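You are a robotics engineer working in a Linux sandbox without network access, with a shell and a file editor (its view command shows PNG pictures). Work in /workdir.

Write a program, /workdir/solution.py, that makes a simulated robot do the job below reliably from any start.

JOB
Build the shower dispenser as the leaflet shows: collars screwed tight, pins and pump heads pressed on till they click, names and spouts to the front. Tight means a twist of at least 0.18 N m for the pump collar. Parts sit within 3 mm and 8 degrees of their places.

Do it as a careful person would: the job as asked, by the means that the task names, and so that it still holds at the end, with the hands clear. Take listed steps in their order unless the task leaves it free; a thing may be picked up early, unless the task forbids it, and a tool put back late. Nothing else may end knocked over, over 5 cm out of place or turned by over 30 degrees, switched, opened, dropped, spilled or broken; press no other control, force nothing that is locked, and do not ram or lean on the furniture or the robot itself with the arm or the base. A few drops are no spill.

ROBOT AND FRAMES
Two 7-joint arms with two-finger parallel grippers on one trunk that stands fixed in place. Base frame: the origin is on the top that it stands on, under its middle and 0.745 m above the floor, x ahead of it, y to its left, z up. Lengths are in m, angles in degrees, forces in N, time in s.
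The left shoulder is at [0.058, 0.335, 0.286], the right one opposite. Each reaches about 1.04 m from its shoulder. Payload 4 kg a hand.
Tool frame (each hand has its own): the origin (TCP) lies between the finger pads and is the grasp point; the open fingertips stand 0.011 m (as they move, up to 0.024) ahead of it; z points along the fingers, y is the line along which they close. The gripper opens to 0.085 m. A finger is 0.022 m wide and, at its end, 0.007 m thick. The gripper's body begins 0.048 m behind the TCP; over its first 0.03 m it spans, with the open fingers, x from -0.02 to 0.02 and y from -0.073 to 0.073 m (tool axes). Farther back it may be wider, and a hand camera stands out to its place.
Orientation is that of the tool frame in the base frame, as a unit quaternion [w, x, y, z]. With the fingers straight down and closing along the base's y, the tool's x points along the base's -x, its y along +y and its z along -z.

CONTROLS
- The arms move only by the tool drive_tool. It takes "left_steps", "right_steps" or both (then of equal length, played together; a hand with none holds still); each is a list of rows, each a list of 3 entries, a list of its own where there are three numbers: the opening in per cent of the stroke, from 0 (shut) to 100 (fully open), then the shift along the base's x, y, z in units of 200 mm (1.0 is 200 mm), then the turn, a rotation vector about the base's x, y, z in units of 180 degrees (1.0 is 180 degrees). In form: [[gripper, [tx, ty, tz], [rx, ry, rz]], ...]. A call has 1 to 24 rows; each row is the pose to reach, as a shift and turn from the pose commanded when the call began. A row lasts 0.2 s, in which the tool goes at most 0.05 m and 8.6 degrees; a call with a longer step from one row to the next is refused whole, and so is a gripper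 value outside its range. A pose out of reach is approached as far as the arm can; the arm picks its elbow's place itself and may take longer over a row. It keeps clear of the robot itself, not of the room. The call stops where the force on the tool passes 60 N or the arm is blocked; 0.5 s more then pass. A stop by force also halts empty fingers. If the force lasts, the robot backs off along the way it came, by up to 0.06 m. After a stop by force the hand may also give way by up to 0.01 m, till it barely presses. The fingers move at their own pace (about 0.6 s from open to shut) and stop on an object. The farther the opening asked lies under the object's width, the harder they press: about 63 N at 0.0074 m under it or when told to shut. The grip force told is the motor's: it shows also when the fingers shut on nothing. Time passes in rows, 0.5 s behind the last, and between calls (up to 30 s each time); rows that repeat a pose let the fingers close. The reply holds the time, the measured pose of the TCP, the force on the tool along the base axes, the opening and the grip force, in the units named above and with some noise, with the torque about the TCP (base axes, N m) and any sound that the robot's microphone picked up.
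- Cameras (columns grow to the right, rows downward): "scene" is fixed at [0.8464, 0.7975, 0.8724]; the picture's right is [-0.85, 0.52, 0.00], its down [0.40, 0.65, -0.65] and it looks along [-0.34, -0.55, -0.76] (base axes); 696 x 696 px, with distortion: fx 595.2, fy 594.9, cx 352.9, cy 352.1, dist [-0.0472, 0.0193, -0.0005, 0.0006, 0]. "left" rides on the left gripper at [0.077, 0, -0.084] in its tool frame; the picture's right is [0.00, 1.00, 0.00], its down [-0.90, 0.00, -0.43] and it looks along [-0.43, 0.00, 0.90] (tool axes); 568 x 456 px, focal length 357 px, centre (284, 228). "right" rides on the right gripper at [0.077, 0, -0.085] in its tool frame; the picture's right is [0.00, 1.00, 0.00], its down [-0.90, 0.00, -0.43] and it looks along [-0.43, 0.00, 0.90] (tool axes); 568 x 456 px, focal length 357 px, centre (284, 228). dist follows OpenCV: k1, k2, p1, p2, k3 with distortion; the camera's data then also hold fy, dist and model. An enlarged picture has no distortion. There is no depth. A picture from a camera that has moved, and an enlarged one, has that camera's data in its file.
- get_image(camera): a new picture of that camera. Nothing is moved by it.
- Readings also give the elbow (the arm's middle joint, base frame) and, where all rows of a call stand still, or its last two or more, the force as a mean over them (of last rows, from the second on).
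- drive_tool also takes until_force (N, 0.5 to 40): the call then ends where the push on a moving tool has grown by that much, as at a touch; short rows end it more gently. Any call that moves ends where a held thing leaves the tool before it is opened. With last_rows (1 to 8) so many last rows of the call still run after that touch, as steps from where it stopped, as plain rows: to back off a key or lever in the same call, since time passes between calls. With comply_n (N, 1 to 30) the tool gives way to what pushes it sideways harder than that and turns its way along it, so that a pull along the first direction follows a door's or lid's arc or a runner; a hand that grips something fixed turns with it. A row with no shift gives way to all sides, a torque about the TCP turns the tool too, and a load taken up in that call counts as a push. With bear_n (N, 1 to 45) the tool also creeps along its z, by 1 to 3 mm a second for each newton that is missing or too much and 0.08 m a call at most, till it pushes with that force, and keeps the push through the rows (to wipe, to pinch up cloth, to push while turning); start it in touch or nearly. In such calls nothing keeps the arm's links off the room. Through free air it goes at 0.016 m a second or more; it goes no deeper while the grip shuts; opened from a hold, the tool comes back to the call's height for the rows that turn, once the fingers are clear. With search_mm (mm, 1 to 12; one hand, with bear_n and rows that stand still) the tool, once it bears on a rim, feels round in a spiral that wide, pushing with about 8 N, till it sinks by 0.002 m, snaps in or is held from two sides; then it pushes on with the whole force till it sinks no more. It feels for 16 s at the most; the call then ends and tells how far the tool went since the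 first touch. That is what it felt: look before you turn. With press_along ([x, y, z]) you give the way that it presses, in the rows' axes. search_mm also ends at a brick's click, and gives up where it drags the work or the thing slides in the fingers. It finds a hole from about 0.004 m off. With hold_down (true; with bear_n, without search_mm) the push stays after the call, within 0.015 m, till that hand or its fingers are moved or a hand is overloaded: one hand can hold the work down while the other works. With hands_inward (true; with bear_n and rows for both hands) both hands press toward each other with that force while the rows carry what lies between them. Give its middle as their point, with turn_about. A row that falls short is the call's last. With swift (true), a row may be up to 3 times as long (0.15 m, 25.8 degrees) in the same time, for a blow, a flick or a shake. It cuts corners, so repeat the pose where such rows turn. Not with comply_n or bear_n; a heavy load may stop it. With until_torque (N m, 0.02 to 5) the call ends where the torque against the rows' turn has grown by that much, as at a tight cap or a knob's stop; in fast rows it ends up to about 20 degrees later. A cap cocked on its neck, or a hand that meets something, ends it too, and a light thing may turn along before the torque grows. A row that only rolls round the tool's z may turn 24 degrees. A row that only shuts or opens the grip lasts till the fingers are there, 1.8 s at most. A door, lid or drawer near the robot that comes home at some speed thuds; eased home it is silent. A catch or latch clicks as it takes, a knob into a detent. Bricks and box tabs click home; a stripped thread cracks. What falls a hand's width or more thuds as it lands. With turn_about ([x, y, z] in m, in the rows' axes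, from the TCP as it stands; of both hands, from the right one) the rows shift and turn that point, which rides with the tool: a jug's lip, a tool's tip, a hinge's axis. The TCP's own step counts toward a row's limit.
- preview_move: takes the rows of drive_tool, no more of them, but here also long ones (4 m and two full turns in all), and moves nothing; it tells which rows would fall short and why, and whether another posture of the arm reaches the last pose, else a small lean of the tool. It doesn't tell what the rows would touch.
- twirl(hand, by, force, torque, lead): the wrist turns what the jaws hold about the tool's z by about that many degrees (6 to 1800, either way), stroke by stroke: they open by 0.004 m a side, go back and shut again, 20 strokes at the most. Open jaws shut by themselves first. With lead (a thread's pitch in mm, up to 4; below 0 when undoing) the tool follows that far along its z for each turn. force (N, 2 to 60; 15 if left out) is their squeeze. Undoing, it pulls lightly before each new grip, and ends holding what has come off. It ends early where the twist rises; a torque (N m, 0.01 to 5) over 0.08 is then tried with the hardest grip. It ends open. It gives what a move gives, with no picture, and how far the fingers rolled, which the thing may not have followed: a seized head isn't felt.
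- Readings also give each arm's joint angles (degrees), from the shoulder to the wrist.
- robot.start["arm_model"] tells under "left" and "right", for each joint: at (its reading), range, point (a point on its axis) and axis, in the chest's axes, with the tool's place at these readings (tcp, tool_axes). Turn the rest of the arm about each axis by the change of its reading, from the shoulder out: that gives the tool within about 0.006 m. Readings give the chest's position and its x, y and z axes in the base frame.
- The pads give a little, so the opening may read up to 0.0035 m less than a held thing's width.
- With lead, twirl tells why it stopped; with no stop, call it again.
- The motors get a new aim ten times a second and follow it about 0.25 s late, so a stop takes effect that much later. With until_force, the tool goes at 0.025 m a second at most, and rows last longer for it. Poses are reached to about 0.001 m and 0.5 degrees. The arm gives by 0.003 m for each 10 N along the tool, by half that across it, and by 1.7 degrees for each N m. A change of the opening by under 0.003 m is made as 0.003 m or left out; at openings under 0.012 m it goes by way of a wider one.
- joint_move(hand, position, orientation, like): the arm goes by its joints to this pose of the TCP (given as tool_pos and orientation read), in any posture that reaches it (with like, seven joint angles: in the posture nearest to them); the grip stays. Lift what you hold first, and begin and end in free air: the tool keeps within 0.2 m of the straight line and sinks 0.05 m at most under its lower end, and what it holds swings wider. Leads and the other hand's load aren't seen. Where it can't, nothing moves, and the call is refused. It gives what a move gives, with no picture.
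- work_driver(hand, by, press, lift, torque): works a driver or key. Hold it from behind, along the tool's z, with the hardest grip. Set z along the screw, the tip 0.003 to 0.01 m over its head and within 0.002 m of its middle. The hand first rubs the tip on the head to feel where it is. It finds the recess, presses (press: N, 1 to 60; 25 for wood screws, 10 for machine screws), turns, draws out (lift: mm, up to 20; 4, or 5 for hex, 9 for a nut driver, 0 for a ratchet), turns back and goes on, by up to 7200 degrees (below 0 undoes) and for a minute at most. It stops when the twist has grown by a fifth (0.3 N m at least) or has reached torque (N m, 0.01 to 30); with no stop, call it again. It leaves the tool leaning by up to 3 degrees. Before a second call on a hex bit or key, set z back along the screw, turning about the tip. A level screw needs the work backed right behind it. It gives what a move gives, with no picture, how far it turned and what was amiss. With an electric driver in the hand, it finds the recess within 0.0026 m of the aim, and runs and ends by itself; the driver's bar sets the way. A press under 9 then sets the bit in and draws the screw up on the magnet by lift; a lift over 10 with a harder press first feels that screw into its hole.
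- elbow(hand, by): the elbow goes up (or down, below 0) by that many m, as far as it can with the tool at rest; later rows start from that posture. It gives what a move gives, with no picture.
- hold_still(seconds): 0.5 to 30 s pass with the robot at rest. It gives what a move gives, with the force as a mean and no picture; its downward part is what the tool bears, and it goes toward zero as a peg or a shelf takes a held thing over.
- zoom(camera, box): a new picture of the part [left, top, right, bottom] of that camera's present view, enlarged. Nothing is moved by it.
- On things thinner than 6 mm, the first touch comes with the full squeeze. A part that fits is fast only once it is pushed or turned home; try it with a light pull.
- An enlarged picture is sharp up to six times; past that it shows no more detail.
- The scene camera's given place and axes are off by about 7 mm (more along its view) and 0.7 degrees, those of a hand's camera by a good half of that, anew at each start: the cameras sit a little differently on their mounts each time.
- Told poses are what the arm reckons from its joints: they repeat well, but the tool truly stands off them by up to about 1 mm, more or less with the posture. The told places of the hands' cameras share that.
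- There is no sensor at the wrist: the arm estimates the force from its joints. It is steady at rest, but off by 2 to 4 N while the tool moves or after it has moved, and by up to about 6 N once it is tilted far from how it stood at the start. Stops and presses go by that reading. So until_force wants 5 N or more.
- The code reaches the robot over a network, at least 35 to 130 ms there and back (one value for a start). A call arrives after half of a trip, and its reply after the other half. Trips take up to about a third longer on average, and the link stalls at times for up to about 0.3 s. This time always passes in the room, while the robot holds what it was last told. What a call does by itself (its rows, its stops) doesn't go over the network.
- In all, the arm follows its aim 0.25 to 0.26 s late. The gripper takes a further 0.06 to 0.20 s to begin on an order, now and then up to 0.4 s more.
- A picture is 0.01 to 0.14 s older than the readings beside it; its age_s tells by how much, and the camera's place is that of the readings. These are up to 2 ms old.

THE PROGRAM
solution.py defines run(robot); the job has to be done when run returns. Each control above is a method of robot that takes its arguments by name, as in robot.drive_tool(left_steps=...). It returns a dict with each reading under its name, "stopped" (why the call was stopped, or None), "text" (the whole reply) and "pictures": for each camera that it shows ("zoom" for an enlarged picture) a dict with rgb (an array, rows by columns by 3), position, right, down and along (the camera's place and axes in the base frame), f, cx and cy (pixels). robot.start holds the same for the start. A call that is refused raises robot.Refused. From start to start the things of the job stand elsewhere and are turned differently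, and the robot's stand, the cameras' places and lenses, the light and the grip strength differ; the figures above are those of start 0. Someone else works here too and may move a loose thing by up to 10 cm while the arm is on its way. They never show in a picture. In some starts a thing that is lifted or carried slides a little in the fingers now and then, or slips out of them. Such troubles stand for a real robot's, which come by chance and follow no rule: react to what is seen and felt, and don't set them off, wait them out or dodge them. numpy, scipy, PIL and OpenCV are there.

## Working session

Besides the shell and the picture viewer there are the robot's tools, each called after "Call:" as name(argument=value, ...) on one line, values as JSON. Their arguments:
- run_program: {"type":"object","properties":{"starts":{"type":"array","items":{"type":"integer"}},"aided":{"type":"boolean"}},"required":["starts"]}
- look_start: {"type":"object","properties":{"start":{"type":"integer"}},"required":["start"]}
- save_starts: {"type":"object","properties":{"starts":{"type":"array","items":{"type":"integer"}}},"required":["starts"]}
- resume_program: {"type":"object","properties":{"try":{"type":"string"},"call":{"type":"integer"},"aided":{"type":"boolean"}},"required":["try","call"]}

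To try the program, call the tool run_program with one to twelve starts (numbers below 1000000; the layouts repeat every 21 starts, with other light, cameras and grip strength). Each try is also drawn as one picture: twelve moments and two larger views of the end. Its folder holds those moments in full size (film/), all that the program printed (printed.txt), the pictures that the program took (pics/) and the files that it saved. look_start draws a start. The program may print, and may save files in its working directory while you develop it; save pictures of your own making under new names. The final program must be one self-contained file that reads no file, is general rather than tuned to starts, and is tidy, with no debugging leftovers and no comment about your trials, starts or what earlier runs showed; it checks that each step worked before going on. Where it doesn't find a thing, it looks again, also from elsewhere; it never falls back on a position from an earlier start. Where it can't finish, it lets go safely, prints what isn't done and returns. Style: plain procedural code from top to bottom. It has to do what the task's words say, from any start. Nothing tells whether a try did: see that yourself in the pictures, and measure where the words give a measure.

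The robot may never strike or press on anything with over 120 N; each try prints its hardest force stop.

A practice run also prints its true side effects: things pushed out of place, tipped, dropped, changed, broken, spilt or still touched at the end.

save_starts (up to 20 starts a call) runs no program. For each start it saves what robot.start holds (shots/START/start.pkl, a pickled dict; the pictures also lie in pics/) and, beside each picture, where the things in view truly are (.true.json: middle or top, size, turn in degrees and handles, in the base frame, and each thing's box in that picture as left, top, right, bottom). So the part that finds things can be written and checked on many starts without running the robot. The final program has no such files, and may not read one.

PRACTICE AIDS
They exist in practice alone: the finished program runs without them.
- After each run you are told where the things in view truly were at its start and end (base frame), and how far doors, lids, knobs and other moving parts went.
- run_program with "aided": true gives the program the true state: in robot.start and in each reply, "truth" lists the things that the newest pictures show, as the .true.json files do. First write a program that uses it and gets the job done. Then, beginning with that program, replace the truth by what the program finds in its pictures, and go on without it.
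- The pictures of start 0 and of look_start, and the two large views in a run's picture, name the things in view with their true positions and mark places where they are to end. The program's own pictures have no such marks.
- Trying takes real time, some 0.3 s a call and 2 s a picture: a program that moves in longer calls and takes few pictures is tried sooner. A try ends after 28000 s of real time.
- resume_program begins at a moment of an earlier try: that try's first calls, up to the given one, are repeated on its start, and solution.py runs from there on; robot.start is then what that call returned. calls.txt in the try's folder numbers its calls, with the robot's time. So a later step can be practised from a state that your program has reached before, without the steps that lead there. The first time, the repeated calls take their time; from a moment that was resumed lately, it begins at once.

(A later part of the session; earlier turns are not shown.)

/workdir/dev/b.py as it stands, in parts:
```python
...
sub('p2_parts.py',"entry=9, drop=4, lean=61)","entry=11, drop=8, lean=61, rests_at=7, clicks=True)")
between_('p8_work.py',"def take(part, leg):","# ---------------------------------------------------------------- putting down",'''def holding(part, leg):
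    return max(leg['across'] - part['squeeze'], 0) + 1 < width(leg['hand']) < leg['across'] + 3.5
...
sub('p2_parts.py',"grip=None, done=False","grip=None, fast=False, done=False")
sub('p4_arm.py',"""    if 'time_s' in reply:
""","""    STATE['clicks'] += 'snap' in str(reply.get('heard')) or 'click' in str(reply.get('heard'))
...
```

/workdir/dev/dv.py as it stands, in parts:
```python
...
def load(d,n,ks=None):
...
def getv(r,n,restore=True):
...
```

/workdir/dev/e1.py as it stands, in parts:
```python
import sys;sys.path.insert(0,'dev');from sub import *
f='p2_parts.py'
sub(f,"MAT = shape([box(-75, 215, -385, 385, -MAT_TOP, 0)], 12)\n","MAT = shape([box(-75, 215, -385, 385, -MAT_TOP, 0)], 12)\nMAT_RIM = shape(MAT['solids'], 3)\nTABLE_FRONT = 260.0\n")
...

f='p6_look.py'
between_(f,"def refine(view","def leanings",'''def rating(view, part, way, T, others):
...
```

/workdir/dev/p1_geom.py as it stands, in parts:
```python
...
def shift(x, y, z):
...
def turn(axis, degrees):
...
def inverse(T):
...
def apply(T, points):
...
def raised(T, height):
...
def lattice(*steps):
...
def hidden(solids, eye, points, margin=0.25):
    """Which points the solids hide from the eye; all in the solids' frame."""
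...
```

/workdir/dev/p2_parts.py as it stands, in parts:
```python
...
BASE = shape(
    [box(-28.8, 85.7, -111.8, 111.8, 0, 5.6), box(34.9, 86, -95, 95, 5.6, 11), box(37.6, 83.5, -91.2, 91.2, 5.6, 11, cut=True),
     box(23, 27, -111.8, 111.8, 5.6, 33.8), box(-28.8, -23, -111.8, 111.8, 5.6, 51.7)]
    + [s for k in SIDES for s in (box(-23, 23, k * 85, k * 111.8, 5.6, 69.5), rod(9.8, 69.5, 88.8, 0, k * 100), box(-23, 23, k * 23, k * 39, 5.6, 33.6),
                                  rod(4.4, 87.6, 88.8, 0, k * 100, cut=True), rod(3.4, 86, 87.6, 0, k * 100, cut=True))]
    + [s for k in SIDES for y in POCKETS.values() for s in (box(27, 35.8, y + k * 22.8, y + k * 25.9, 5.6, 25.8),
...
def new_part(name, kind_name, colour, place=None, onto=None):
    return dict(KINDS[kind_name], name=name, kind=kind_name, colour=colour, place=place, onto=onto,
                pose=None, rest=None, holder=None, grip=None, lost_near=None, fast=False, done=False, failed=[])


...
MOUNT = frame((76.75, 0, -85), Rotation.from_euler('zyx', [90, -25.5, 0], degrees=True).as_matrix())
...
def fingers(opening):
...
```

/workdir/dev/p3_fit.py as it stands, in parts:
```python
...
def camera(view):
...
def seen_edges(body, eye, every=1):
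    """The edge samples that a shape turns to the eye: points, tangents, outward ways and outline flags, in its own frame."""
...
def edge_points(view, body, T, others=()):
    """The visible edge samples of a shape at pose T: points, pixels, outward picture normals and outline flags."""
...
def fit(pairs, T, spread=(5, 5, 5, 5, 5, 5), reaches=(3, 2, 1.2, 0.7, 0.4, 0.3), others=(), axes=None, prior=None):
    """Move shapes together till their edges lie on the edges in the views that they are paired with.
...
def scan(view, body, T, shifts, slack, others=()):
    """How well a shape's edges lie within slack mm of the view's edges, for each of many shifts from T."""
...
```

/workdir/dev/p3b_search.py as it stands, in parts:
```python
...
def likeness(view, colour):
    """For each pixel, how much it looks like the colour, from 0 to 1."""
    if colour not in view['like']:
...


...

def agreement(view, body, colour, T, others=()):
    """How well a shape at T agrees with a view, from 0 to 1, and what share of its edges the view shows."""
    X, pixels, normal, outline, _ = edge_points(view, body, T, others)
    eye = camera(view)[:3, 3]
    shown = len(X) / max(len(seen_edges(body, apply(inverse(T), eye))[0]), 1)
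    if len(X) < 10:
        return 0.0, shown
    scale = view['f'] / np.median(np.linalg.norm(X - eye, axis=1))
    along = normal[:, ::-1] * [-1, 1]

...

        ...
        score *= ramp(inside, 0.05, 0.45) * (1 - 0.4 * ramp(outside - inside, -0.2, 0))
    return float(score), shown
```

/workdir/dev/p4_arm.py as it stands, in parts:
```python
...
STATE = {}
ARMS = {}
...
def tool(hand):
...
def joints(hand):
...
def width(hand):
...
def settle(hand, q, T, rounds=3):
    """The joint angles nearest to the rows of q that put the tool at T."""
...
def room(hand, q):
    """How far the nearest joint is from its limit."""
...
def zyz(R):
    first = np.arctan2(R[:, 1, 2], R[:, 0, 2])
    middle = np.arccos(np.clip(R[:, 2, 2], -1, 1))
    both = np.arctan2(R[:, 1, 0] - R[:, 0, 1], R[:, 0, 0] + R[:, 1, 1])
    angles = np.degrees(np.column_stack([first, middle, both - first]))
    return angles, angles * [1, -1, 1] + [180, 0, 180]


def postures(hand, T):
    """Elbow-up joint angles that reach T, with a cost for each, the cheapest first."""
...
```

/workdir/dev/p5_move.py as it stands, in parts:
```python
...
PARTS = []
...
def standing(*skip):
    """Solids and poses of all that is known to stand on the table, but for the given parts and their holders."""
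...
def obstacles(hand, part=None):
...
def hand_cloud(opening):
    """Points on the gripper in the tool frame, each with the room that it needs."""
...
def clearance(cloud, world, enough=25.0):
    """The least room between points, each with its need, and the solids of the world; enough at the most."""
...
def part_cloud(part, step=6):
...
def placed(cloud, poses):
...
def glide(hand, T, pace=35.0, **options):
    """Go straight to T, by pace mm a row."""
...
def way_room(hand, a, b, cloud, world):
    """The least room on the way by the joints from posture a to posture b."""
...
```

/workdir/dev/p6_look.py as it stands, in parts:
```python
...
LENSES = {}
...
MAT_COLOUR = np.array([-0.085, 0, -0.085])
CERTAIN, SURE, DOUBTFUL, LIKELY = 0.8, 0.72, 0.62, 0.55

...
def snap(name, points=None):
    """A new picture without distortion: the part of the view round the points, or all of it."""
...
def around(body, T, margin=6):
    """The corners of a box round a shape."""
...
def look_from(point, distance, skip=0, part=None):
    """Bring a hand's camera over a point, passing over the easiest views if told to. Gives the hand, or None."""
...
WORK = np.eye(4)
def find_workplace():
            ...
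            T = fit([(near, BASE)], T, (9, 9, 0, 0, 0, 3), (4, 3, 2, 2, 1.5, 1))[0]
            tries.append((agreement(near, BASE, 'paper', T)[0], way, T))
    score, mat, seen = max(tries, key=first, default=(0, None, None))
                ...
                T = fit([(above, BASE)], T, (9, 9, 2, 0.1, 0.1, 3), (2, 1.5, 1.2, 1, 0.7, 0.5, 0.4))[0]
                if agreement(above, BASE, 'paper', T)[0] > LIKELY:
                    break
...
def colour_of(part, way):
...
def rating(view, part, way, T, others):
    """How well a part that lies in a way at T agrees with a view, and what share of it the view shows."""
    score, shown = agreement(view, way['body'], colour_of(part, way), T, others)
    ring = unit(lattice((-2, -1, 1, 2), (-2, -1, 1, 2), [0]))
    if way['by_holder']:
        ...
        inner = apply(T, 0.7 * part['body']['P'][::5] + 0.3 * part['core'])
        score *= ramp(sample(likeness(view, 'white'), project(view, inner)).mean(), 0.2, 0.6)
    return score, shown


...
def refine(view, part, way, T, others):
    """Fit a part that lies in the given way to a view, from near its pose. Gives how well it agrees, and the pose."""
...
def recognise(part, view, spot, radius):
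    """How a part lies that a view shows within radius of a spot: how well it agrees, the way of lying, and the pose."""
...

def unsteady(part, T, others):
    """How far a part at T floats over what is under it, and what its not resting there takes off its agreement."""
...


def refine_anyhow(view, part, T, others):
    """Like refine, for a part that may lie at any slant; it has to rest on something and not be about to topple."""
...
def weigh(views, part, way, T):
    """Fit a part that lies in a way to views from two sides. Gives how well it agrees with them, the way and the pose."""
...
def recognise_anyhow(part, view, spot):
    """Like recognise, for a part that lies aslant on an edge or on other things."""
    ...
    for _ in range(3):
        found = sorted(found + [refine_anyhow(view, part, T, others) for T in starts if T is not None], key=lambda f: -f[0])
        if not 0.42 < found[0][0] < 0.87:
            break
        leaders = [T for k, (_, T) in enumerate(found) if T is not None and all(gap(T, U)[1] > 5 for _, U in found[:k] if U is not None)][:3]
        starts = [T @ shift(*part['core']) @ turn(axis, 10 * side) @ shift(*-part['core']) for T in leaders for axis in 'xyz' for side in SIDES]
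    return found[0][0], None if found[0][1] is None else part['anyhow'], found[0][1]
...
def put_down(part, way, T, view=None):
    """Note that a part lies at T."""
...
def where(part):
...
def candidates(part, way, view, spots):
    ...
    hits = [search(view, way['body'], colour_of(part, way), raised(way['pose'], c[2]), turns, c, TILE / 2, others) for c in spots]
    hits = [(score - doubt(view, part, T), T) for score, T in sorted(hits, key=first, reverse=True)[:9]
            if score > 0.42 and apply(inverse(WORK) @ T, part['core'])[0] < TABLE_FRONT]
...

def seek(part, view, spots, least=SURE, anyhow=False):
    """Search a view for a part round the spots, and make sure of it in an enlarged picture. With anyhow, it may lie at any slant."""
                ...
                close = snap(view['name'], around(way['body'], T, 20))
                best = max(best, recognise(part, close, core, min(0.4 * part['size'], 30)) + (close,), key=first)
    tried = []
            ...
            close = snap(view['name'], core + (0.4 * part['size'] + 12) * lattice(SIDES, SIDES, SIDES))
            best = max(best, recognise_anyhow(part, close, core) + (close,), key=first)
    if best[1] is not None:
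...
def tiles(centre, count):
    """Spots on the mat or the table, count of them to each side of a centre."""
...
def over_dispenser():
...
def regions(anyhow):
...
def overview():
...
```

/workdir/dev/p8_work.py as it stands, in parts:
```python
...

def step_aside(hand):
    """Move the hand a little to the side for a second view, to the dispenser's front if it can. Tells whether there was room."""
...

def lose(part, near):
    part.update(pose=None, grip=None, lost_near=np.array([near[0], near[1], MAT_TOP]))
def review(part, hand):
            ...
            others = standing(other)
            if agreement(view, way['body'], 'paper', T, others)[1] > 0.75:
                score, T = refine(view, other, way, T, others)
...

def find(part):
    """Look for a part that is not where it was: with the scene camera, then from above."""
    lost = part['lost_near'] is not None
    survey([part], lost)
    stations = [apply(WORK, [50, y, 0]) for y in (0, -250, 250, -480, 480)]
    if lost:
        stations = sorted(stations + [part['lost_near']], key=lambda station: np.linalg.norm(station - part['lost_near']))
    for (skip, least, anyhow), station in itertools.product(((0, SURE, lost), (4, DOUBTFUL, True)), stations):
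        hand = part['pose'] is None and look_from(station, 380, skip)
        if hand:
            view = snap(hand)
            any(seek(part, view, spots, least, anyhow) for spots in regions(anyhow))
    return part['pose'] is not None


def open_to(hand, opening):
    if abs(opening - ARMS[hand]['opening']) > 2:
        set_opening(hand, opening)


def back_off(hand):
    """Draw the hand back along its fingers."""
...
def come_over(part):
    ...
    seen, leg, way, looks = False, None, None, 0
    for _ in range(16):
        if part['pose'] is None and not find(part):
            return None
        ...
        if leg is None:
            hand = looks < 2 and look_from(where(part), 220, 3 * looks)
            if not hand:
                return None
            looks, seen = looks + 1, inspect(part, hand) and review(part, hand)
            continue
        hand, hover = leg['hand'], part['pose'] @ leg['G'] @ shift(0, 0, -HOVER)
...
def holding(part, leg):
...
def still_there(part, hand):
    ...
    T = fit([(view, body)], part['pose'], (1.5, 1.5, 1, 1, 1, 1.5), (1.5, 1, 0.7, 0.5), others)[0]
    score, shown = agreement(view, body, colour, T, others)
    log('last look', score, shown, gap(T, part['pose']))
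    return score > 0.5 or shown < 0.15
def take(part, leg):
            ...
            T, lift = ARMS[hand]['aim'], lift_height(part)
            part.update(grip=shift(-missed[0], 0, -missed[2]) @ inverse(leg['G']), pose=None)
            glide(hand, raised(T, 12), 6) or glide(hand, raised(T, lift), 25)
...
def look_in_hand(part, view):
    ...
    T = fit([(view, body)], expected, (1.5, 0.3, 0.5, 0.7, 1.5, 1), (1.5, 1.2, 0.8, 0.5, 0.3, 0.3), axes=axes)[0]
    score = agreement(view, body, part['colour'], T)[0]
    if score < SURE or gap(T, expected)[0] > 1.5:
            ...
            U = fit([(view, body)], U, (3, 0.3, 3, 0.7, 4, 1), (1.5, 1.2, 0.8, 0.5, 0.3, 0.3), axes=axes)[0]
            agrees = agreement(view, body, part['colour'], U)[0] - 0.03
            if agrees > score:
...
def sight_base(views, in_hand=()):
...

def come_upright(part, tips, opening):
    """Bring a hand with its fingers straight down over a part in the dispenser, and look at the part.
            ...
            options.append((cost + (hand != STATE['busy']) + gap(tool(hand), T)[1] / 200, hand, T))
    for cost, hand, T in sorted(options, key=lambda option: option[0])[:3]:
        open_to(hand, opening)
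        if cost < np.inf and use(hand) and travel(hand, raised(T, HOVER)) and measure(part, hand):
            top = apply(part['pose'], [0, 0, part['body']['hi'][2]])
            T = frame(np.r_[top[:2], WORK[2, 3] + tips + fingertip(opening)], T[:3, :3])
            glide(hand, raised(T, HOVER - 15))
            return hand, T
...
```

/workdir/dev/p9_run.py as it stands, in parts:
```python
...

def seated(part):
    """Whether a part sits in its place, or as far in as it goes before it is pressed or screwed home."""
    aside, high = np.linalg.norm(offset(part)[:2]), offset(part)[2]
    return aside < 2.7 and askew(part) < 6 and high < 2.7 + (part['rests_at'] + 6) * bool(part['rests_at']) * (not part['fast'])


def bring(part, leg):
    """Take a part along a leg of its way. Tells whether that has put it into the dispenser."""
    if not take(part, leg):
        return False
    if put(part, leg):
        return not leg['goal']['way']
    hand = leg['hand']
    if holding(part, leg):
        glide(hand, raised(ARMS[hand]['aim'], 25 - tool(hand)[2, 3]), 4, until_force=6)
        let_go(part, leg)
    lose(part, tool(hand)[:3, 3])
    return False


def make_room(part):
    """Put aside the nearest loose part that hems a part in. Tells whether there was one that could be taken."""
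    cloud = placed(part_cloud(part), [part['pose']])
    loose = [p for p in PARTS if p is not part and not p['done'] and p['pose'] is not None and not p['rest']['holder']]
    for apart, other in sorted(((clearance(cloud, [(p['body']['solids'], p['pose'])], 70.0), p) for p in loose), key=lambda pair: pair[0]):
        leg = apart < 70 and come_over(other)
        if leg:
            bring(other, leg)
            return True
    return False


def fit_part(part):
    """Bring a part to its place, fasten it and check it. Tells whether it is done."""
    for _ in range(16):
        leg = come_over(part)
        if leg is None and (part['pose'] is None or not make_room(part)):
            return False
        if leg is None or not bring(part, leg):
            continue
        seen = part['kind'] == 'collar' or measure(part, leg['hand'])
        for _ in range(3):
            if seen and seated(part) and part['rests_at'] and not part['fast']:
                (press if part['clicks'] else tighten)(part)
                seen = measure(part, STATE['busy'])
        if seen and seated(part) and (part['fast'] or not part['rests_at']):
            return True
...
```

```bash
cd /workdir; cat dev/x0.py dev/x3.py dev/dv.py dev/tp2.py; cat dev/fl.sh dev/odd.sh; cat dev/gd.py | head -60; ls runs; df -h /workdir | tail -1
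```

```text
import pickle as _pk,time as _tm,sys as _sys,traceback as _tb
import warnings;warnings.filterwarnings('ignore')
np.set_printoptions(precision=2,suppress=True,linewidth=170)
_LOG=open('log.txt','w');_TXT=open('texts.txt','w');_N=dict(calls=0,pic=0,depth=0)
def six(T): return np.r_[T[:3,3],Rotation.from_matrix(T[:3,:3]).as_euler('xyz',degrees=True)]
def log(*a): print('%4d %6.1f'%(_N['calls'],STATE['reply']['time_s']),' '*_N['depth'],*a,file=_LOG,flush=True)
def _s(v):
    if isinstance(v,dict) and 'by_holder' in v: return 'way%d'%([i for k in KINDS.values() for i,w in enumerate(k['rests']) if w is v]+[-1])[0]
    if isinstance(v,dict) and 'across' in v: return 'leg'
    if isinstance(v,dict): return v.get('name') or ('{'+','.join('%s:%s'%(k,_s(x)) for k,x in v.items() if k not in('body','holder','solids'))+'}' if 'P' not in v else 'body')
    if isinstance(v,np.ndarray) and v.shape==(4,4): return 'W'+str(six(inverse(WORK)@v).round(1))
    if isinstance(v,np.ndarray) and v.size>12: return 'arr%s'%(v.shape,)
    if isinstance(v,list) and len(v)>5: return 'list'
    if isinstance(v,(tuple,list)): return '('+','.join(_s(x) for x in v[:6])+')'
    if isinstance(v,float): return '%.2f'%v
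    return str(v)
def _trace(name):
    f=globals()[name]
    def g(*a,**k):
        t=_tm.process_time();_N['depth']+=1
        try: r=f(*a,**k)
        finally: _N['depth']-=1
        log(name,' '.join(_s(x) for x in a),'->',_s(r),'cpu%.1f'%(_tm.process_time()-t));return r
    globals()[name]=g
_command=command
def _track(old,new,name):
    h=STATE['busy'];Tn=tool(h);To=_N.get('tool',Tn);_N['tool']=Tn;w=width(h)
    for t in new:
        c=np.array(t['centre'])*1000;same=[o for o in old if o['name']==t['name']]
        if not same or any(np.linalg.norm(np.array(o['centre'])*1000-c)<1.8 and abs(o['tilt']-t['tilt'])<3 for o in same): continue
        gone=[o for o in same if not any(n['name']==t['name'] and np.linalg.norm(np.array(o['centre'])-n['centre'])<.0018 and abs(o['tilt']-n['tilt'])<3 for n in new)]
        if not gone: continue
        o=min(gone,key=lambda o:np.linalg.norm(np.array(o['centre'])*1000-c));b=np.array(o['centre'])*1000
        rel=apply(inverse(Tn),c)-apply(inverse(To),b)
        if np.linalg.norm(rel)<2 and np.linalg.norm(Tn[:3,3]-c)<100: continue
        if name=='zoom' and np.linalg.norm(b-c)>110: continue
        log('MOVED',name,t['name'],apply(inverse(WORK),b).round(),'->',apply(inverse(WORK),c).round(),'tilt',o['tilt'],t['tilt'],'yaw',o['yaw'],t['yaw'],'in tool',rel.round(),'dist %.0f'%np.linalg.norm(Tn[:3,3]-c))
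def command(name,**k):
    _N['calls']+=1
    try: r=_command(name,**k)
    except STATE['robot'].Refused as e: log('REFUSED',name,e);raise
    extra={a:b for a,b in r.items() if not a.startswith(('left_','right_','chest')) and a not in('text','pictures','time_s','truth') and b}
    h=STATE['busy']
    if name not in('zoom',): print(_N['calls'],name,{a:b for a,b in k.items() if 'steps' not in a},r['text'],file=_TXT,flush=True)
    extra={a:(b[:110] if isinstance(b,str) else b) for a,b in extra.items() if 'joints allow' not in a and 'so far' not in a and not a.startswith('stopped in')}
    if extra and name!='zoom': log('##',name,extra,r[h+'_ft_force'],r[h+'_gripper_width'],r[h+'_gripper_force'])
    if r.get('truth'): _track(_N.get('truth') or [],r['truth'],name);_N['truth']=r['truth']
    return r
_snap=snap
def snap(*a):
    v=_snap(*a);_N['pic']+=1;v['id']=_N['pic']
    _pk.dump(dict(view={k:x for k,x in v.items() if k not in('soft','rgb','like')},jpg=cv2.imencode('.jpg',v['rgb'],[1,96,cv2.IMWRITE_JPEG_SAMPLING_FACTOR,cv2.IMWRITE_JPEG_SAMPLING_FACTOR_444])[1],call=_N['calls'],truth=_N.get('truth'),state=_state(),reply={k:x for k,x in STATE['reply'].items() if k!='pictures'}),open('v%03d.pkl'%v['id'],'wb'))
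    log('snap',v['name'],'#%d'%v['id'],'f%.0f'%v['f']);return v
def _state():
    return dict(CASTS={k:list(c) for k,c in CASTS.items()},EYES=dict(EYES),FIXED=dict(FIXED),WORK=WORK.copy(),ARMS={h:dict(a) for h,a in ARMS.items()},busy=STATE['busy'],LENSES={n:dict(l,rgb=l['rgb'].shape,soft=None) for n,l in LENSES.items()},parts=[dict({k:x for k,x in p.items() if k not in KINDS[p['kind']] and k not in('rest','onto')},rest=None if p['rest'] is None else [i for i,w in enumerate(p['rests']) if w is p['rest']]) for p in PARTS])
_N['truth']=None
def _parts():
    for p in PARTS: log(p['name'],_s(p['pose']),[i for i,w in enumerate(p['rests']) if w is p['rest']],p['done'])

def restore(robot,blob):
    import base64,zlib
    s=_pk.loads(zlib.decompress(base64.b64decode(blob)))
    CASTS.update(s.get('CASTS',{}));EYES.update(s['EYES']);FIXED.update(s['FIXED']);WORK[:]=s['WORK'];set_base(WORK.copy());ARMS.update(s['ARMS']);STATE.update(robot=robot,reply=robot.start,busy=s['busy'],steady=False,clicks=0)
    LENSES.update({n:dict(l,rgb=np.zeros(l['rgb'],'u1')) for n,l in s['LENSES'].items()});_N['calls']=s['call']
    PARTS[:]=kit();PARTS.extend(new_part('tube','tube','wood') for _ in s['parts'][len(PARTS):])
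    for p,q in zip(PARTS,s['parts']): p.update({k:x for k,x in q.items() if k!='place'},rest=None if q['rest'] is None else p['rests'][q['rest'][0]] if q['rest'] else p['anyhow'])
def P(name): return [p for p in PARTS if p['name'].startswith(name)][0]
def feel(h,tag=''):
    r=STATE['reply'];log('feel',tag,six(inverse(WORK)@tool(h))[:3],'aim',six(inverse(WORK)@ARMS[h]['aim'])[:3],r[h+'_ft_force'],r[h+'_moment'],r[h+'_gripper_width'],r[h+'_gripper_force'])
for _n in 'calibrate travel look_from find_workplace recognise recognise_anyhow seek survey inspect find take put look_in_hand choose_goal feel_round push_home press tighten come_upright make_room get_ready'.split(): _trace(_n)
_plan=plan
def plan(p,e=None):
    t=_tm.process_time();l=_plan(p,e)
    log('plan',p['name'],l and (l['hand'],'%.1f'%l['cost'],l['opening'],_s(p['pose']@l['G']),_s(l['goal']['pose']@l['G']),'%.1f'%l['height'],bool(l['goal']['way'])),'cpu%.1f'%(_tm.process_time()-t));return l
_sb=sight_base
def sight_base(*a):
    W=WORK.copy();_sb(*a);log('base',six(inverse(W)@WORK).round(1))
_fp=fit_part
def fit_part(p):
    if p is PARTS[0]: log(six(WORK),six(EYES['left']),six(EYES['right']));_parts()
    log('=====',p['name']);r=_fp(p);log('done' if r else 'FAILED',p['name'],_s(p['pose']));return r
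_TR=dict(bottle='refill bottle',plate='name plate',pump='dosing pump',bar='locking bar',trough='drip trough',grid='drip grid',collar='pump collar',head='pump head')
_seen=set()
def _truth():
    for t in _N.get('truth') or []:
        c=np.array(t['centre'])*1000;mine=[p for p in PARTS if _TR.get(p['kind'])==t['name']]
        d=[np.linalg.norm(apply(p['pose'] if p['pose'] is not None else tool(STATE['busy'])@p['grip'],(p['body']['lo']+p['body']['hi'])/2)-c) for p in mine if p['pose'] is not None or p['grip'] is not None]
        key=(t['name'],tuple((c/8).round()))
        if min(d,default=99)>8 and key not in _seen and _N.get('ready'): _seen.add(key);log('TRUTH unknown',t['name'],apply(inverse(WORK),c).round(),t['yaw'],t['tilt'],'off %.0f'%min(d,default=99))
_snap2=snap
def snap(*a):
    v=_snap2(*a);_truth();return v
_gr=get_ready
def get_ready(r):
    x=_gr(r);_N['ready']=1;return x
_run=run
def run(robot):
    try: _run(robot)
    except Exception: log(_tb.format_exc());raise
    finally: log('END cpu',_tm.process_time())
    snap('scene',around(BASE,WORK,30))
# dev only: injected drops
import random as _rd
_DROP=dict(trough=.3,grid=.3,plate=.45,bottle=.4,bar=.4,pin=.5,pump=.45,collar=.45,head=.45)
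_tried=set();_swing=swing
def swing(hand,q,halvings=2):
    p=next((p for p in PARTS if p['grip'] is not None),None)
    if p is not None and p['name'] not in _tried:
        _tried.add(p['name']);rd=_rd.Random(str(_N['seed'])+p['name'])
        if rd.random()<_DROP[p['kind']]:
            u=rd.uniform(-.1,.9);j=joints(hand)
            if u>.03: _swing(hand,j+u*(q-j))
            o=ARMS[hand]['opening'];log('INJECT',p['name'],'u%.2f'%u,_s(tool(hand)@p['grip']))
            set_opening(hand,width(hand)+3.5);set_opening(hand,o)
            return 'dropped'
    return _swing(hand,q,halvings)
def due(part): return part is _N.get('due')
def _run(robot):
    _N['seed']=round(robot.start['pictures']['scene']['f']*1000)+_SALT
    if not get_ready(robot): print('not ready');return
    for part in list(PARTS):
        _N['due']=part
        if not part['done'] and (part['onto'] is None or part['onto']['done']) and (part['kind']!='head' or P('collar'+part['name'][4:])['done']):
            try: part['done']=fit_part(part)
            except Exception: log(_tb.format_exc());print('CRASH',part['name']);break
    print('Not done:',[p['name'] for p in PARTS if not p['done']])
_SALT=0
import itertools,numpy as np,cv2,pickle,glob,sys,time
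from scipy.spatial.transform import Rotation
from PIL import Image
np.set_printoptions(precision=2,suppress=True,linewidth=170)
for _f in sorted(glob.glob('/workdir/dev/p[1-9]*.py')): exec(compile(open(_f).read(),_f,'exec'))
def load(d,n,ks=None):
    D=pickle.load(open(f'{d}/{n}.pkl','rb'))
    return [dict(as_view(p,D['hand']),r=D['r']) for k,p in enumerate(D['pics']) if ks is None or k in ks]
def draw(view,items,others=(),s=1):
    im=cv2.resize(view['rgb'],None,fx=s,fy=s,interpolation=cv2.INTER_CUBIC)
    for body,T in items:
        X,px,n,o,i=edge_points(view,body,T,others)
        for p,oo in zip((px+.5)*s-.5,o): cv2.circle(im,tuple(int(round(a*16)) for a in p),8,(255,255,0) if oo else (255,0,255),-1,cv2.LINE_8,4)
    return im
def mont(ims,cols,out='/workdir/m.png',scale=1):
    h=max(i.shape[0] for i in ims);w=max(i.shape[1] for i in ims)
    M=np.zeros((h*((len(ims)+cols-1)//cols),w*cols,3),'u1')
    for k,i in enumerate(ims): M[k//cols*h:k//cols*h+i.shape[0],k%cols*w:k%cols*w+i.shape[1]]=i
    if scale!=1: M=cv2.resize(M,None,fx=scale,fy=scale,interpolation=cv2.INTER_AREA)
    Image.fromarray(M).save(out)
def six(T): return np.r_[T[:3,3],Rotation.from_matrix(T[:3,:3]).as_euler('xyz',degrees=True)]
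def joint(items,reaches,eye='left',fixeye=False):
    """items: list of dict(views, make(params)->shape, par{}, free[], T, spread)"""
    for reach in reaches:
        n=6+sum(6+len(it.get('free',[])) for it in items);H=np.zeros((n,n));g=np.zeros(n);k=6;st=[]
        H[:6,:6]=np.diag(np.array([10,10,10,.02,.02,.02])**-2.)*(1e12 if fixeye else 1)
        for it in items:
            free=it.get('free',[]);par=it.get('par',{});b=it['make'](**par);T=it['T'];m=6+len(free);db=[]
            for f in free:
                for e in (.002,-.002):
                    b2=it['make'](**dict(par,**{f:par[f]+e}))
                    if len(b2['P'])==len(b['P']):break
                else: b2=b
                db.append((b2,e))
            ws=[]
            for v in it['views']:
                X,way,e,w,idx=edge_rows(v,b,T,reach,it.get('others',()))
                if not len(X):continue
                C=camera(v);wl=way@C[:3,:3]
                J=np.zeros((len(X),n));J[:,:6]=-np.c_[wl,np.cross(apply(inverse(C),X),wl)]
                J[:,k:k+6]=np.c_[way,np.cross(X-T[:3,3],way)]
                for j,(b2,eps) in enumerate(db):
                    out=unit(X-apply(T,b['P'][idx]))
                    J[:,k+6+j]=((((b2['P']-b['P'])[idx]@T[:3,:3].T)+out*(b2['radius']-b['radius'])[idx,None])*way).sum(1)/eps
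                ww=w/(.35+.5*reach)**2;H+=J.T@(J*ww[:,None]);g+=J.T@(ww*e);ws.append(np.c_[w,e])
            sp=np.array(it.get('spread',[5]*6),float);sp[3:]=np.radians(sp[3:])
            H[k:k+m,k:k+m]+=np.diag(np.r_[np.maximum(sp,1e-6),np.full(len(free),1.)]**-2);k+=m
            ws=np.vstack(ws);st.append((round(np.minimum(ws[:,0]*2.5,1).mean(),2).item(),round(np.sqrt((ws[:,0]*ws[:,1]**2).sum()/ws[:,0].sum()),3).item()))
        x=np.linalg.solve(H,g);sd=np.sqrt(np.diag(np.linalg.inv(H)));EYES[eye]=EYES.get(eye,np.eye(4))@nudge(np.eye(4),x[:6]);k=6
        for it in items:
            it['T']=nudge(it['T'],x[k:k+6]);k+=6;it['sd']={}
            for f in it.get('free',[]): it['par'][f]+=x[k];it['sd'][f]=sd[k];k+=1
    print('eye',six(EYES[eye]),st)
    for it in items: print('  ',it.get('name',''),six(it['T']),' '.join('%s=%.2f(%.2f)'%(f,it['par'][f],it['sd'][f]) for f in it.get('free',[])))
import warnings;warnings.filterwarnings('ignore')
def rundir(r): return '/workdir/runs/'+r if isinstance(r,str) and not r.startswith('/') else r
def getv(r,n,restore=True):
    D=pickle.load(open('%s/v%03d.pkl'%(rundir(r),n),'rb'));rgb=cv2.imdecode(D['jpg'],1)
    v=dict(D['view'],rgb=rgb,like={},soft=cv2.GaussianBlur(np.sqrt(rgb.astype(np.float32)+12)*20,(0,0),0.8))
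    if 'cast' not in v:
        v['cast']=0
        if CASTS.get('run')!=r:
            CASTS.clear();CASTS['run']=r
            for k in range(9,nlast(r),5):
                E=pickle.load(open('%s/v%03d.pkl'%(rundir(r),k),'rb'));white_balance(dict(E['view'],rgb=cv2.imdecode(E['jpg'],1)))
        white_balance(v)
    if restore:
        s=D['state'];EYES.clear();EYES.update(s['EYES']);FIXED.clear();FIXED.update(s['FIXED']);WORK[:]=s['WORK'];ARMS.update(s['ARMS']);STATE.update(reply=D['reply'],busy=s['busy'])
        PARTS[:]=kit()
        PARTS.extend(new_part('tube','tube','wood') for _ in s['parts'][len(PARTS):])
        for p,q in zip(PARTS,s['parts']): p.update({k:x for k,x in q.items() if k not in('place',)},rest=None if q['rest'] is None else p['rests'][min(q['rest'][0],len(p['rests'])-1)] if q['rest'] else p['anyhow'])
    return v
def nlast(r): return len(glob.glob(rundir(r)+'/v*.pkl'))
def W(T): return six(inverse(WORK)@T).round(1)
def P(name): return [p for p in PARTS if p['name'].startswith(name)][0]
def log(*a): print(*a)
def _s(T): return W(T) if isinstance(T,np.ndarray) else ('way%d'%([i for k in KINDS.values() for i,w in enumerate(k['rests']) if w is T]+[-1])[0] if T else None)
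exec(open('/workdir/dev/dv.py').read())
def chain(p,n=4):
    for leg_no in range(n):
        t=time.time();leg=plan(p)
        if not leg: print(p['name'],'NO PLAN',W(p['pose']),'%.1fs'%(time.time()-t));break
        a=p['pose']@leg['G'];b=leg['goal']['pose']@leg['G']
        f=lambda T:'%s lean%2.0f x%4.0f'%(W(T)[:3].round(),angle(T[:3,2],[0,0,-1]),heading((inverse(WORK)@T)[:,0]))
        print('%-14s'%p['name'][:14],leg['hand'][0],'c%.1f'%leg['cost'],'w',leg['across'],leg['opening'],f(a),'->',f(b),'h%.1f'%leg['height'],'STOP' if leg['goal']['way'] else '','%.1fs'%(time.time()-t))
        STATE['busy']=leg['hand'];p.update(pose=leg['goal']['pose'],rest=leg['goal']['way'])
        if not leg['goal']['way']: break
if __name__=='__main__':
  for a in sys.argv[1:]:
    r,n=a.split(':');getv(r,nlast(r));print('==',r)
    for q in PARTS: q['failed']=[]
    chain(P(n))
#!/bin/bash
# fl.sh run 'header regex' lines : condensed log of one part from its first drop on
dev/lg.sh $1 "===== $2" 5000 'recognise|look_from|short|seek.*False|survey|travel|heard|last look|stroke|inspect .*False|take .*True|find .*True|put .*False' | sed -E '/FAILED/q; 2,${/=====/q}' | sed -E "s/^ *[0-9]+ //; s/(pump|collar|head) (green|orange|blue) bottle/\1 \2/; s/drive_tool //; s/ cpu.*//; s/ yaw.*//; s/(-?[0-9][0-9]+)\.[0-9]?([] ,])/\1\2/g; s/, W\[[^]]*\], ([0-9.]+, )/ \1/; s/'//g" | head -${3:-20} | cut -c1-120
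#!/bin/bash
# odd.sh run : only unusual lines
dev/lg.sh $1 '===== drip trough' 2000 "inspected (0.[89]|1.0)|take .*True|stroke|  plan .*False|FORCE|force on the tool changed|'snap'|push_home.*True|come_upright.*(left|right)|tighten|measured .* (0.[89]|1.0)|MOVED twirl|  press |recognise|seek|survey" | awk '{ if ($0 ~ /MOVED/) { n=split($0,a,/[][]/); split(a[2],p," "); split(a[4],q," "); d=sqrt((p[1]-q[1])^2+(p[2]-q[2])^2+(p[3]-q[3])^2); if (d<'${3:-12}') next } ; if ($0 ~ / short /) next; if ($0 ~ /=====/) {h=$0; next}; if (h) {print h; h=""}; print }' | cut -c1-140 | head -${2:-80}
exec(open('/workdir/dev/dv.py').read())
import re,random
TR=dict(bottle='refill bottle',plate='name plate',pump='dosing pump',bar='locking bar',trough='drip trough',grid='drip grid',collar='pump collar',head='pump head')
out=[]
for f in sorted(glob.glob('/workdir/runs/020_*/log.txt')):
    r=f.split('/')[-2];k=0;ready=False
    for l in open(f):
        m=re.search(r'snap \w+ #(\d+)',l)
        if m: k=int(m[1])
        ready|='=====' in l
        m=re.search(r'recognise(_anyhow)? (.*?) (scene|left|right) .*-> \(([\d.]+),way(-?\d),W\[(.*?)\]\)',l)
        if m and float(m[4])>=.6: out.append(dict(r=r,k=k,name=m[2],cam=m[3],score=float(m[4]),way=int(m[5]),six=np.array(m[6].split(),float),ready=ready))
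print(len(out))
keep=[]
for d in out:
    D=pickle.load(open('/workdir/runs/%s/v%03d.pkl'%(d['r'],d['k']),'rb'));Wk=D['state']['WORK']
    p=[p for p in kit() if p['name']==d['name']]
    if not p or p[0]['kind']=='pin': continue
    p=p[0];T=Wk@frame(d['six'][:3],Rotation.from_euler('xyz',d['six'][3:],degrees=True).as_matrix());c=apply(T,(p['body']['lo']+p['body']['hi'])/2)
    ts=[t for t in D['truth'] or [] if t['name']==TR[p['kind']]]
    t=min(ts,key=lambda t:np.linalg.norm(np.array(t['centre'])*1000-c),default=None)
    off=np.linalg.norm(np.array(t['centre'])*1000-c) if t else 999
    twin=t and any(q['pose'] is not None and q['name']!=p['name'] and q['kind']==p['kind'] and np.linalg.norm(apply(q['pose'],(p['body']['lo']+p['body']['hi'])/2)-np.array(t['centre'])*1000)<6 for q in D['state']['parts'])
    tilt=abs(angle(T[:3,2],[0,0,1])-t['tilt']) if t else 0
    if p['kind'] in('plate','bar'): tilt=min(tilt,abs(180-angle(T[:3,2],[0,0,1])-t['tilt'])) if t else 0
    d.update(T=T,kind=p['kind'],off=off,label='twin' if twin and off<30 else 'true' if off<9 and tilt<15 else 'near' if off<30 else 'ghost');keep.append(d)
pickle.dump(keep,open('/workdir/dev/ghosts.pkl','wb'))
import collections
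for kd in TR:
    print(kd,dict(collections.Counter((d['label'],'any' if d['way']<0 else 'rest') for d in keep if d['kind']==kd and d['ready'])))
001_start0
004_start9
005_start0
006_start0
007_start0
007_start2
008_start21
009_start0
010_start0
011_start1
011_start6
011_start8
012_start1
012_start13
012_start6
012_start8
013_start0
013_start6
014_start0
014_start6
015_start6
016_start6
017_start0
017_start1
017_start2
017_start3
017_start4
017_start5
018_start0
018_start1
018_start10
018_start11
018_start12
018_start13
018_start2
018_start3
018_start4
018_start5
018_start7
018_start8
019_start0
019_start1
019_start16
019_start4
019_start6
019_start9
020_start1
020_start10
020_start11
020_start13
020_start14
020_start18
020_start2
020_start20
020_start3
020_start5
020_start7
020_start8
/dev/vda        252G   11G   71G  14% /
```

```bash
cd /workdir; cat > dev/e2.py <<'E'
import sys;sys.path.insert(0,'dev');from sub import *
sub('p4_arm.py',"""    first = np.arctan2(R[:, 1, 2], R[:, 0, 2])
""","""    outer = np.arctan2(R[:, 1, 2], R[:, 0, 2])
""")
sub('p4_arm.py',"[first, middle, both - first]","[outer, middle, both - outer]")
sub('p2_parts.py',"done=False, failed=[])","done=False, failed=[], mistaken=[])")
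f='p3b_search.py'
sub(f,'''def agreement(view, body, colour, T, others=()):''','''def share_shown(view, body, T, others):
    """What share of the edges that a shape turns to a camera is in its picture and not hidden."""
    return len(edge_points(view, body, T, others)[0]) / max(len(seen_edges(body, apply(inverse(T), camera(view)[:3, 3]))[0]), 1)


def agreement(view, body, colour, T, others=()):''')
sub(f,'''from 0 to 1, and what share of its edges the view shows."""''','''from 0 to 1."""''')
sub(f,"""    eye = camera(view)[:3, 3]
    shown = len(X) / max(len(seen_edges(body, apply(inverse(T), eye))[0]), 1)
    if len(X) < 10:
        return 0.0, shown
    scale = view['f'] / np.median(np.linalg.norm(X - eye, axis=1))""","""    if len(X) < 10:
        return 0.0
    scale = view['f'] / np.median(np.linalg.norm(X - camera(view)[:3, 3], axis=1))""")
sub(f,"    return float(score), shown","    return float(score)")
f='p6_look.py'
sub(f,"agreement(near, BASE, 'paper', T)[0]","agreement(near, BASE, 'paper', T)")
sub(f,"agreement(above, BASE, 'paper', T)[0]","agreement(above, BASE, 'paper', T)")
sub(f,"    score, shown = agreement(view, way['body'], colour_of(part, way), T, others)\n","    score = agreement(view, way['body'], colour_of(part, way), T, others)\n")
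sub(f,"0.2, 0.6)\n    return score, shown","0.2, 0.6)\n    return score, share_shown(view, way['body'], T, others)")
sub(f,"key=lambda f: -f[0])","key=first, reverse=True)")
sub(f,"def seek(part,",'''def sighting(part, close, score, way, T):
    """What a close view shows of a part; it counts for less at a spot where something else was taken for the part before."""
    errors = sum(np.linalg.norm(apply(T, part['core']) - spot) < 10 for spot in part['mistaken']) if way else 0
    return score - 0.12 * errors, way, T, close


def seek(part,''')
sub(f,"recognise(part, close, core, min(0.4 * part['size'], 30)) + (close,), key=first)","sighting(part, close, *recognise(part, close, core, min(0.4 * part['size'], 30))), key=first)")
sub(f,"recognise_anyhow(part, close, core) + (close,), key=first)","sighting(part, close, *recognise_anyhow(part, close, core)), key=first)")

f='p8_work.py'
between_(f,"def step_aside","def lose(",'''def step_aside(hand, part):
    """Move the hand a little to the side for a second view of a part, to the dispenser's front if it can. Tells whether there was room."""
    start, world, options = ARMS[hand]['aim'], obstacles(hand), []
    for rank, (x, y) in enumerate(((60, 0), (40, 0), (-45, 0), (0, 45), (0, -45))):
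        T = shift(*WORK[:3, :3] @ [x, y, 12]) @ start
        view = dict(LENSES[hand], told=T @ MOUNT, blockers=[(fingers(width(hand)), T)])
        options.append((0.08 * rank - min(share_shown(view, part['body'], part['pose'], standing(part)), 0.7), T))
    for _, T in sorted(options, key=first):
        q = settle(hand, joints(hand)[None], T)[0]
        if len(postures(hand, T)[0]) and room(hand, q) > 8 and way_room(hand, joints(hand), q, hand_cloud(width(hand))[::3], world) > 8:
            return not glide(hand, T)
    return False


def locate(part, views, pose, shifts, slack):
    """Fit a part freely to the views, from the best of the shifts from a pose. Gives how well it agrees, and the pose."""
    others, body, best = standing(part), part['body'], (0.0, None)
    scores = np.mean([scan(view, body, pose, shifts, slack, others) for view in views], 0) - 0.004 / slack * np.linalg.norm(shifts * [1, 1, 0.2], axis=1)
    for _ in range(3):
        start = shifts[scores.argmax()]
        scores[np.linalg.norm(shifts - start, axis=1) < 4 * slack] = -1
        T = fit([(view, body) for view in views], shift(*start) @ pose, (2, 2, 3, 3, 3, 4), slack * np.array([3, 2.4, 2]), others)[0]
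        T = fit([(view, body) for view in views], T, (2, 2, 3, 3, 3, 4), (1, 0.7, 0.5, 0.4, 0.3), others)[0]
        colour = 'paper' if part['colour'] == 'black' else part['colour']
        score = np.average([agreement(view, body, colour, T, others) for view in views], weights=[share_shown(view, body, T, others) + 0.05 for view in views])
        if score > best[0] + 0.02:
            best = score, T
    return best


def measure(part, hand, least=LIKELY):
    """Look from two sides at a part that is in the dispenser and note its pose. Tells whether it was seen there."""
    wide, views = snap(hand, around(BASE, WORK)), [snap(hand, around(part['body'], part['pose'], 15))]
    if step_aside(hand, part):
        views.append(snap(hand, around(part['body'], part['pose'], 15)))
    sight_base([wide] + views)
    pose, near, heights = part['pose'], np.arange(-2, 2.1, 0.5), np.arange(-2, min(part['entry'], 30) + 3) - offset(part)[2]
    found = [locate(part, views, pose, lattice(near, near, heights), 0.5)]
    if found[0][0] < CERTAIN:
        found.append(locate(part, views, pose, lattice(range(-10, 11, 2), range(-44, 45, 2), heights[::2]) @ WORK[:3, :3].T, 1.2))
    if found[0][0] < PLAIN and part['kind'] == 'plate':
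        shifts = lattice((-1, 0, 1), range(-8, 9), heights) @ WORK[:3, :3].T
        found += [locate(part, views, tipped(part, pose, 'x', tilt), shifts, 0.8) for tilt in (-24, -12, 12, 24)]
    score, T = max(found, key=lambda pair: pair[0] + 0.05 * (pair is found[0]))
    log('measured', _s(T), score)
    if score > least:
        put_down(part, None, T, views[-1])
    return score > least


def examine(part, hand, view, guesses):
    """Look at a loose part from a second side too, and weigh the ways in which it may lie. Gives the best: how well it agrees, the way and the pose."""
    here, core, views = ARMS[hand]['aim'], where(part), [view]
    if step_aside(hand, part):
        views.append(snap(hand, around(part['body'], part['pose'], 22)))
        glide(hand, here)
    best = max((weigh(views, part, way, T) for _, way, T in guesses + [recognise(part, views[-1], core, 12)]), key=first)
    for view in views:
        if 0.25 < best[0] < PLAIN:
            best = max(best, weigh(views, part, *recognise_anyhow(part, view, core)[1:]), key=first)
    log('examined', best[0], _s(best[1]), _s(best[2]))
    return best


def inspect(part, hand):
    """Look at a part from where the hand stands and note how it lies. Tells whether it is where it was thought to be."""
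    way, core, score = part['rest'], where(part), 0.0
    if way:
        view, others = snap(hand, around(part['body'], part['pose'], 22)), standing(part)
        score, T = refine_anyhow(view, part, part['pose'], others) if way is part['anyhow'] else refine(view, part, way, part['pose'], others)
        log('inspected', score, _s(way), _s(T))
        if score < PLAIN or part['lost_near'] is not None:
            score, way, T = examine(part, hand, view, [(score, way, T), recognise(part, view, core, 12)])
    else:
        here = ARMS[hand]['aim']
        seen = measure(part, hand)
        glide(hand, here)
        if seen:
            return True
    if score < CERTAIN:
        lose(part, core if part['lost_near'] is None else part['lost_near'])
        part['mistaken'].append(core)
        if seek(part, snap(hand), np.vstack([tiles(core, 1), over_dispenser()]), max(score + 0.05, SURE), True):
            if score < DOUBTFUL or np.linalg.norm(where(part) - core) > 10:
                return False
        if score < DOUBTFUL:
            return False
        part['mistaken'].pop()
    put_down(part, way, T, view)
    return True


''')
sub(f,"            if agreement(view, way['body'], 'paper', T, others)[1] > 0.75:","            if share_shown(view, way['body'], T, others) > 0.75:")
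between_(f,"def find(part)","def back_off",'''def find(part):
    """Look for a part that is not where it was: with the scene camera, then from above."""
    lost, view = part['lost_near'] is not None, overview()
    if any(seek(part, view, spots, SURE, lost) for spots in regions(lost)):
        return True
    part['lost_near'] = part['lost_near'] if lost else WORK[:3, 3].copy()
    stations = apply(WORK, [(x, y, 0) for x, y in ((50, 0), (50, -250), (50, 250), (-90, 0), (-90, -300), (-90, 300), (50, -480), (50, 480))])
    stations = sorted([part['lost_near'], *stations], key=lambda station: np.linalg.norm(station - part['lost_near']))
    for (skip, least, anyhow), station in itertools.product(((0, SURE, lost), (4, DOUBTFUL, True)), stations):
        hand = look_from(station, 380, skip)
        if hand:
            view = snap(hand)
            if any(seek(part, view, spots, least, anyhow) for spots in regions(anyhow)):
                return True
    return False


''')
sub(f,"    for _ in range(16):\n        if part['pose'] is None and not find(part):","    for _ in range(24):\n        if part['pose'] is None and not find(part):")
sub(f,"""            hand = looks < 2 and look_from(where(part), 220, 3 * looks)
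            if not hand:
                return None
            looks, seen = looks + 1, inspect(part, hand) and review(part, hand)
            continue""","""            hand = looks < 2 and look_from(where(part), 220, 3 * looks, part)
            if not hand:
                return None
            seen = inspect(part, hand) and review(part, hand)
            looks += seen
            continue""")
sub(f,"""    score, shown = agreement(view, body, colour, T, others)
""","""    score, shown = agreement(view, body, colour, T, others), share_shown(view, body, T, others)
""")
sub(f,"inverse(leg['G']), pose=None)","inverse(leg['G']), pose=None, mistaken=[])")
sub(f,"agreement(view, body, part['colour'], T)[0]","agreement(view, body, part['colour'], T)")
sub(f,"agreement(view, body, part['colour'], U)[0] - 0.03","agreement(view, body, part['colour'], U) - 0.03")
sub(f,"def come_upright(",'''def seated(part):
    """Whether a part sits in its place, or as far in as it goes before it is pressed or screwed home."""
    if part['pose'] is None or part['rest']:
        return False
    aside, high, slack = np.linalg.norm(offset(part)[:2]), offset(part)[2], 1.5 * bool(part['onto'] or part['fast'])
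    return aside < 2.7 + slack and askew(part) < 6 + slack and high < 2.7 + (part['rests_at'] + 6) * bool(part['rests_at']) * (not part['fast'])


def come_upright(''')
sub(f,"sorted(options, key=lambda option: option[0])[:3]","sorted(options, key=first)[:3]")
sub(f,"""and measure(part, hand):
            top =""","""and measure(part, hand):
            if not seated(part):
                return None
            top =""")

f='p6_look.py'
sub(f,"CERTAIN, SURE, DOUBTFUL, LIKELY = 0.8, 0.72, 0.62, 0.55","PLAIN, CERTAIN, SURE, DOUBTFUL, LIKELY = 0.86, 0.8, 0.72, 0.62, 0.55")
sub(f,"        if not 0.42 < found[0][0] < 0.87:","        if not 0.42 < found[0][0] < PLAIN:")
sub(f,"[T @ shift(*part['core']) @ turn(axis, 10 * side) @ shift(*-part['core']) for T in leaders","[tipped(part, T, axis, 10 * side) for T in leaders")
sub(f,"def unsteady(",'''def tipped(part, T, axis, degrees):
    """The pose T turned about one of a part's axes through its core."""
    return T @ shift(*part['core']) @ turn(axis, degrees) @ shift(*-part['core'])


def unsteady(''')

f='p9_run.py'
between_(f,"def seated","def get_ready",'''def bring(part, leg):
    """Take a part along a leg of its way. Tells whether that has put it into the dispenser."""
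    if not take(part, leg):
        return False
    if put(part, leg):
        return not leg['goal']['way']
    hand, goal = leg['hand'], leg['goal']
    near = tool(hand)[:3, 3]
    if holding(part, leg):
        glide(hand, raised(ARMS[hand]['aim'], 25 - near[2]), 4, until_force=6)
        let_go(part, leg)
    elif not goal['way'] and np.linalg.norm((tool(hand) @ part['grip'] - goal['pose'])[:2, 3]) < 10:
        let_go(part, leg)
        put_down(part, None, goal['pose'])
        if measure(part, hand, SURE):
            return True
    lose(part, near)
    return False


def make_room(part):
    """Put aside the nearest loose part that hems a part in. Tells whether there was one that could be taken."""
    cloud = placed(part_cloud(part), [part['pose']])
    loose = [p for p in PARTS if p is not part and not p['done'] and p['pose'] is not None and p['rest'] and not p['rest']['by_holder']]
    for apart, other in sorted(((clearance(cloud, [(p['body']['solids'], p['pose'])], 70.0), p) for p in loose), key=first):
        leg = apart < 70 and come_over(other)
        if leg:
            bring(other, leg)
            return True
    return False


def fasten(part):
    """Check a part that has been put in, and press or screw it home if it needs that. Tells whether it is done."""
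    seen = part['kind'] == 'collar' or measure(part, STATE['busy'])
    for _ in range(3):
        if seen and seated(part) and part['rests_at'] and not part['fast']:
            (press if part['clicks'] else tighten)(part)
            part['pose'] = raised(part['pose'], -offset(part)[2] * part['fast'])
            seen = measure(part, STATE['busy'])
    if part['fast'] and not seated(part):
        hand = look_from(where(part), 220, 0, part)
        seen = hand and measure(part, hand)
    return seated(part) and (part['fast'] or seen and not part['rests_at'])


def fit_part(part):
    """Bring a part to its place, fasten it and check it. Tells whether it is done."""
    for _ in range(16):
        leg = come_over(part)
        if seated(part) or leg and bring(part, leg):
            if fasten(part):
                return True
            if part['fast']:
                return False
        elif leg is None and (part['pose'] is None or not make_room(part)):
            return False
    return False


''')
E
python dev/e2.py && echo ok; grep -n "agreement(" dev/p*.py | grep '\[[01]\]'; grep -n "lambda [a-z]*: [a-z]*\[0\]" dev/p*.py
```

```text
ok
dev/p8_work.py:46:    score, T = max(found, key=lambda pair: pair[0] + 0.05 * (pair is found[0]))
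```

```bash
cd /workdir
cat > dev/gr.py <<'E'
exec(open('/workdir/dev/dv.py').read())
import collections
G=pickle.load(open('/workdir/dev/ghosts.pkl','rb'))
print(len(G))
half=int(sys.argv[1]);out=[]
for d in G[half::2]:
    v=getv(d['r'],d['k']);p=[q for q in PARTS if q['name']==d['name']][0]
    p['pose']=None
    c=apply(d['T'],p['core'])
    if d['way']<0: s,T=refine_anyhow(v,p,d['T'],standing(p));way=p['anyhow']
    else: s,way,T=recognise(p,v,c,12)
    out.append(dict(d,new=s,newway=_s(way),moved=np.linalg.norm(apply(T,p['core'])-c) if T is not None else 99))
pickle.dump(out,open('/workdir/dev/gr%d.pkl'%half,'wb'))
E
(time python dev/gr.py 0) 2>&1 | tail -5 & (python dev/gr.py 1) 2>&1 | tail -5; wait
```

```text
1447

real	3m32.028s
user	3m28.715s
sys	0m0.675s
1447
```

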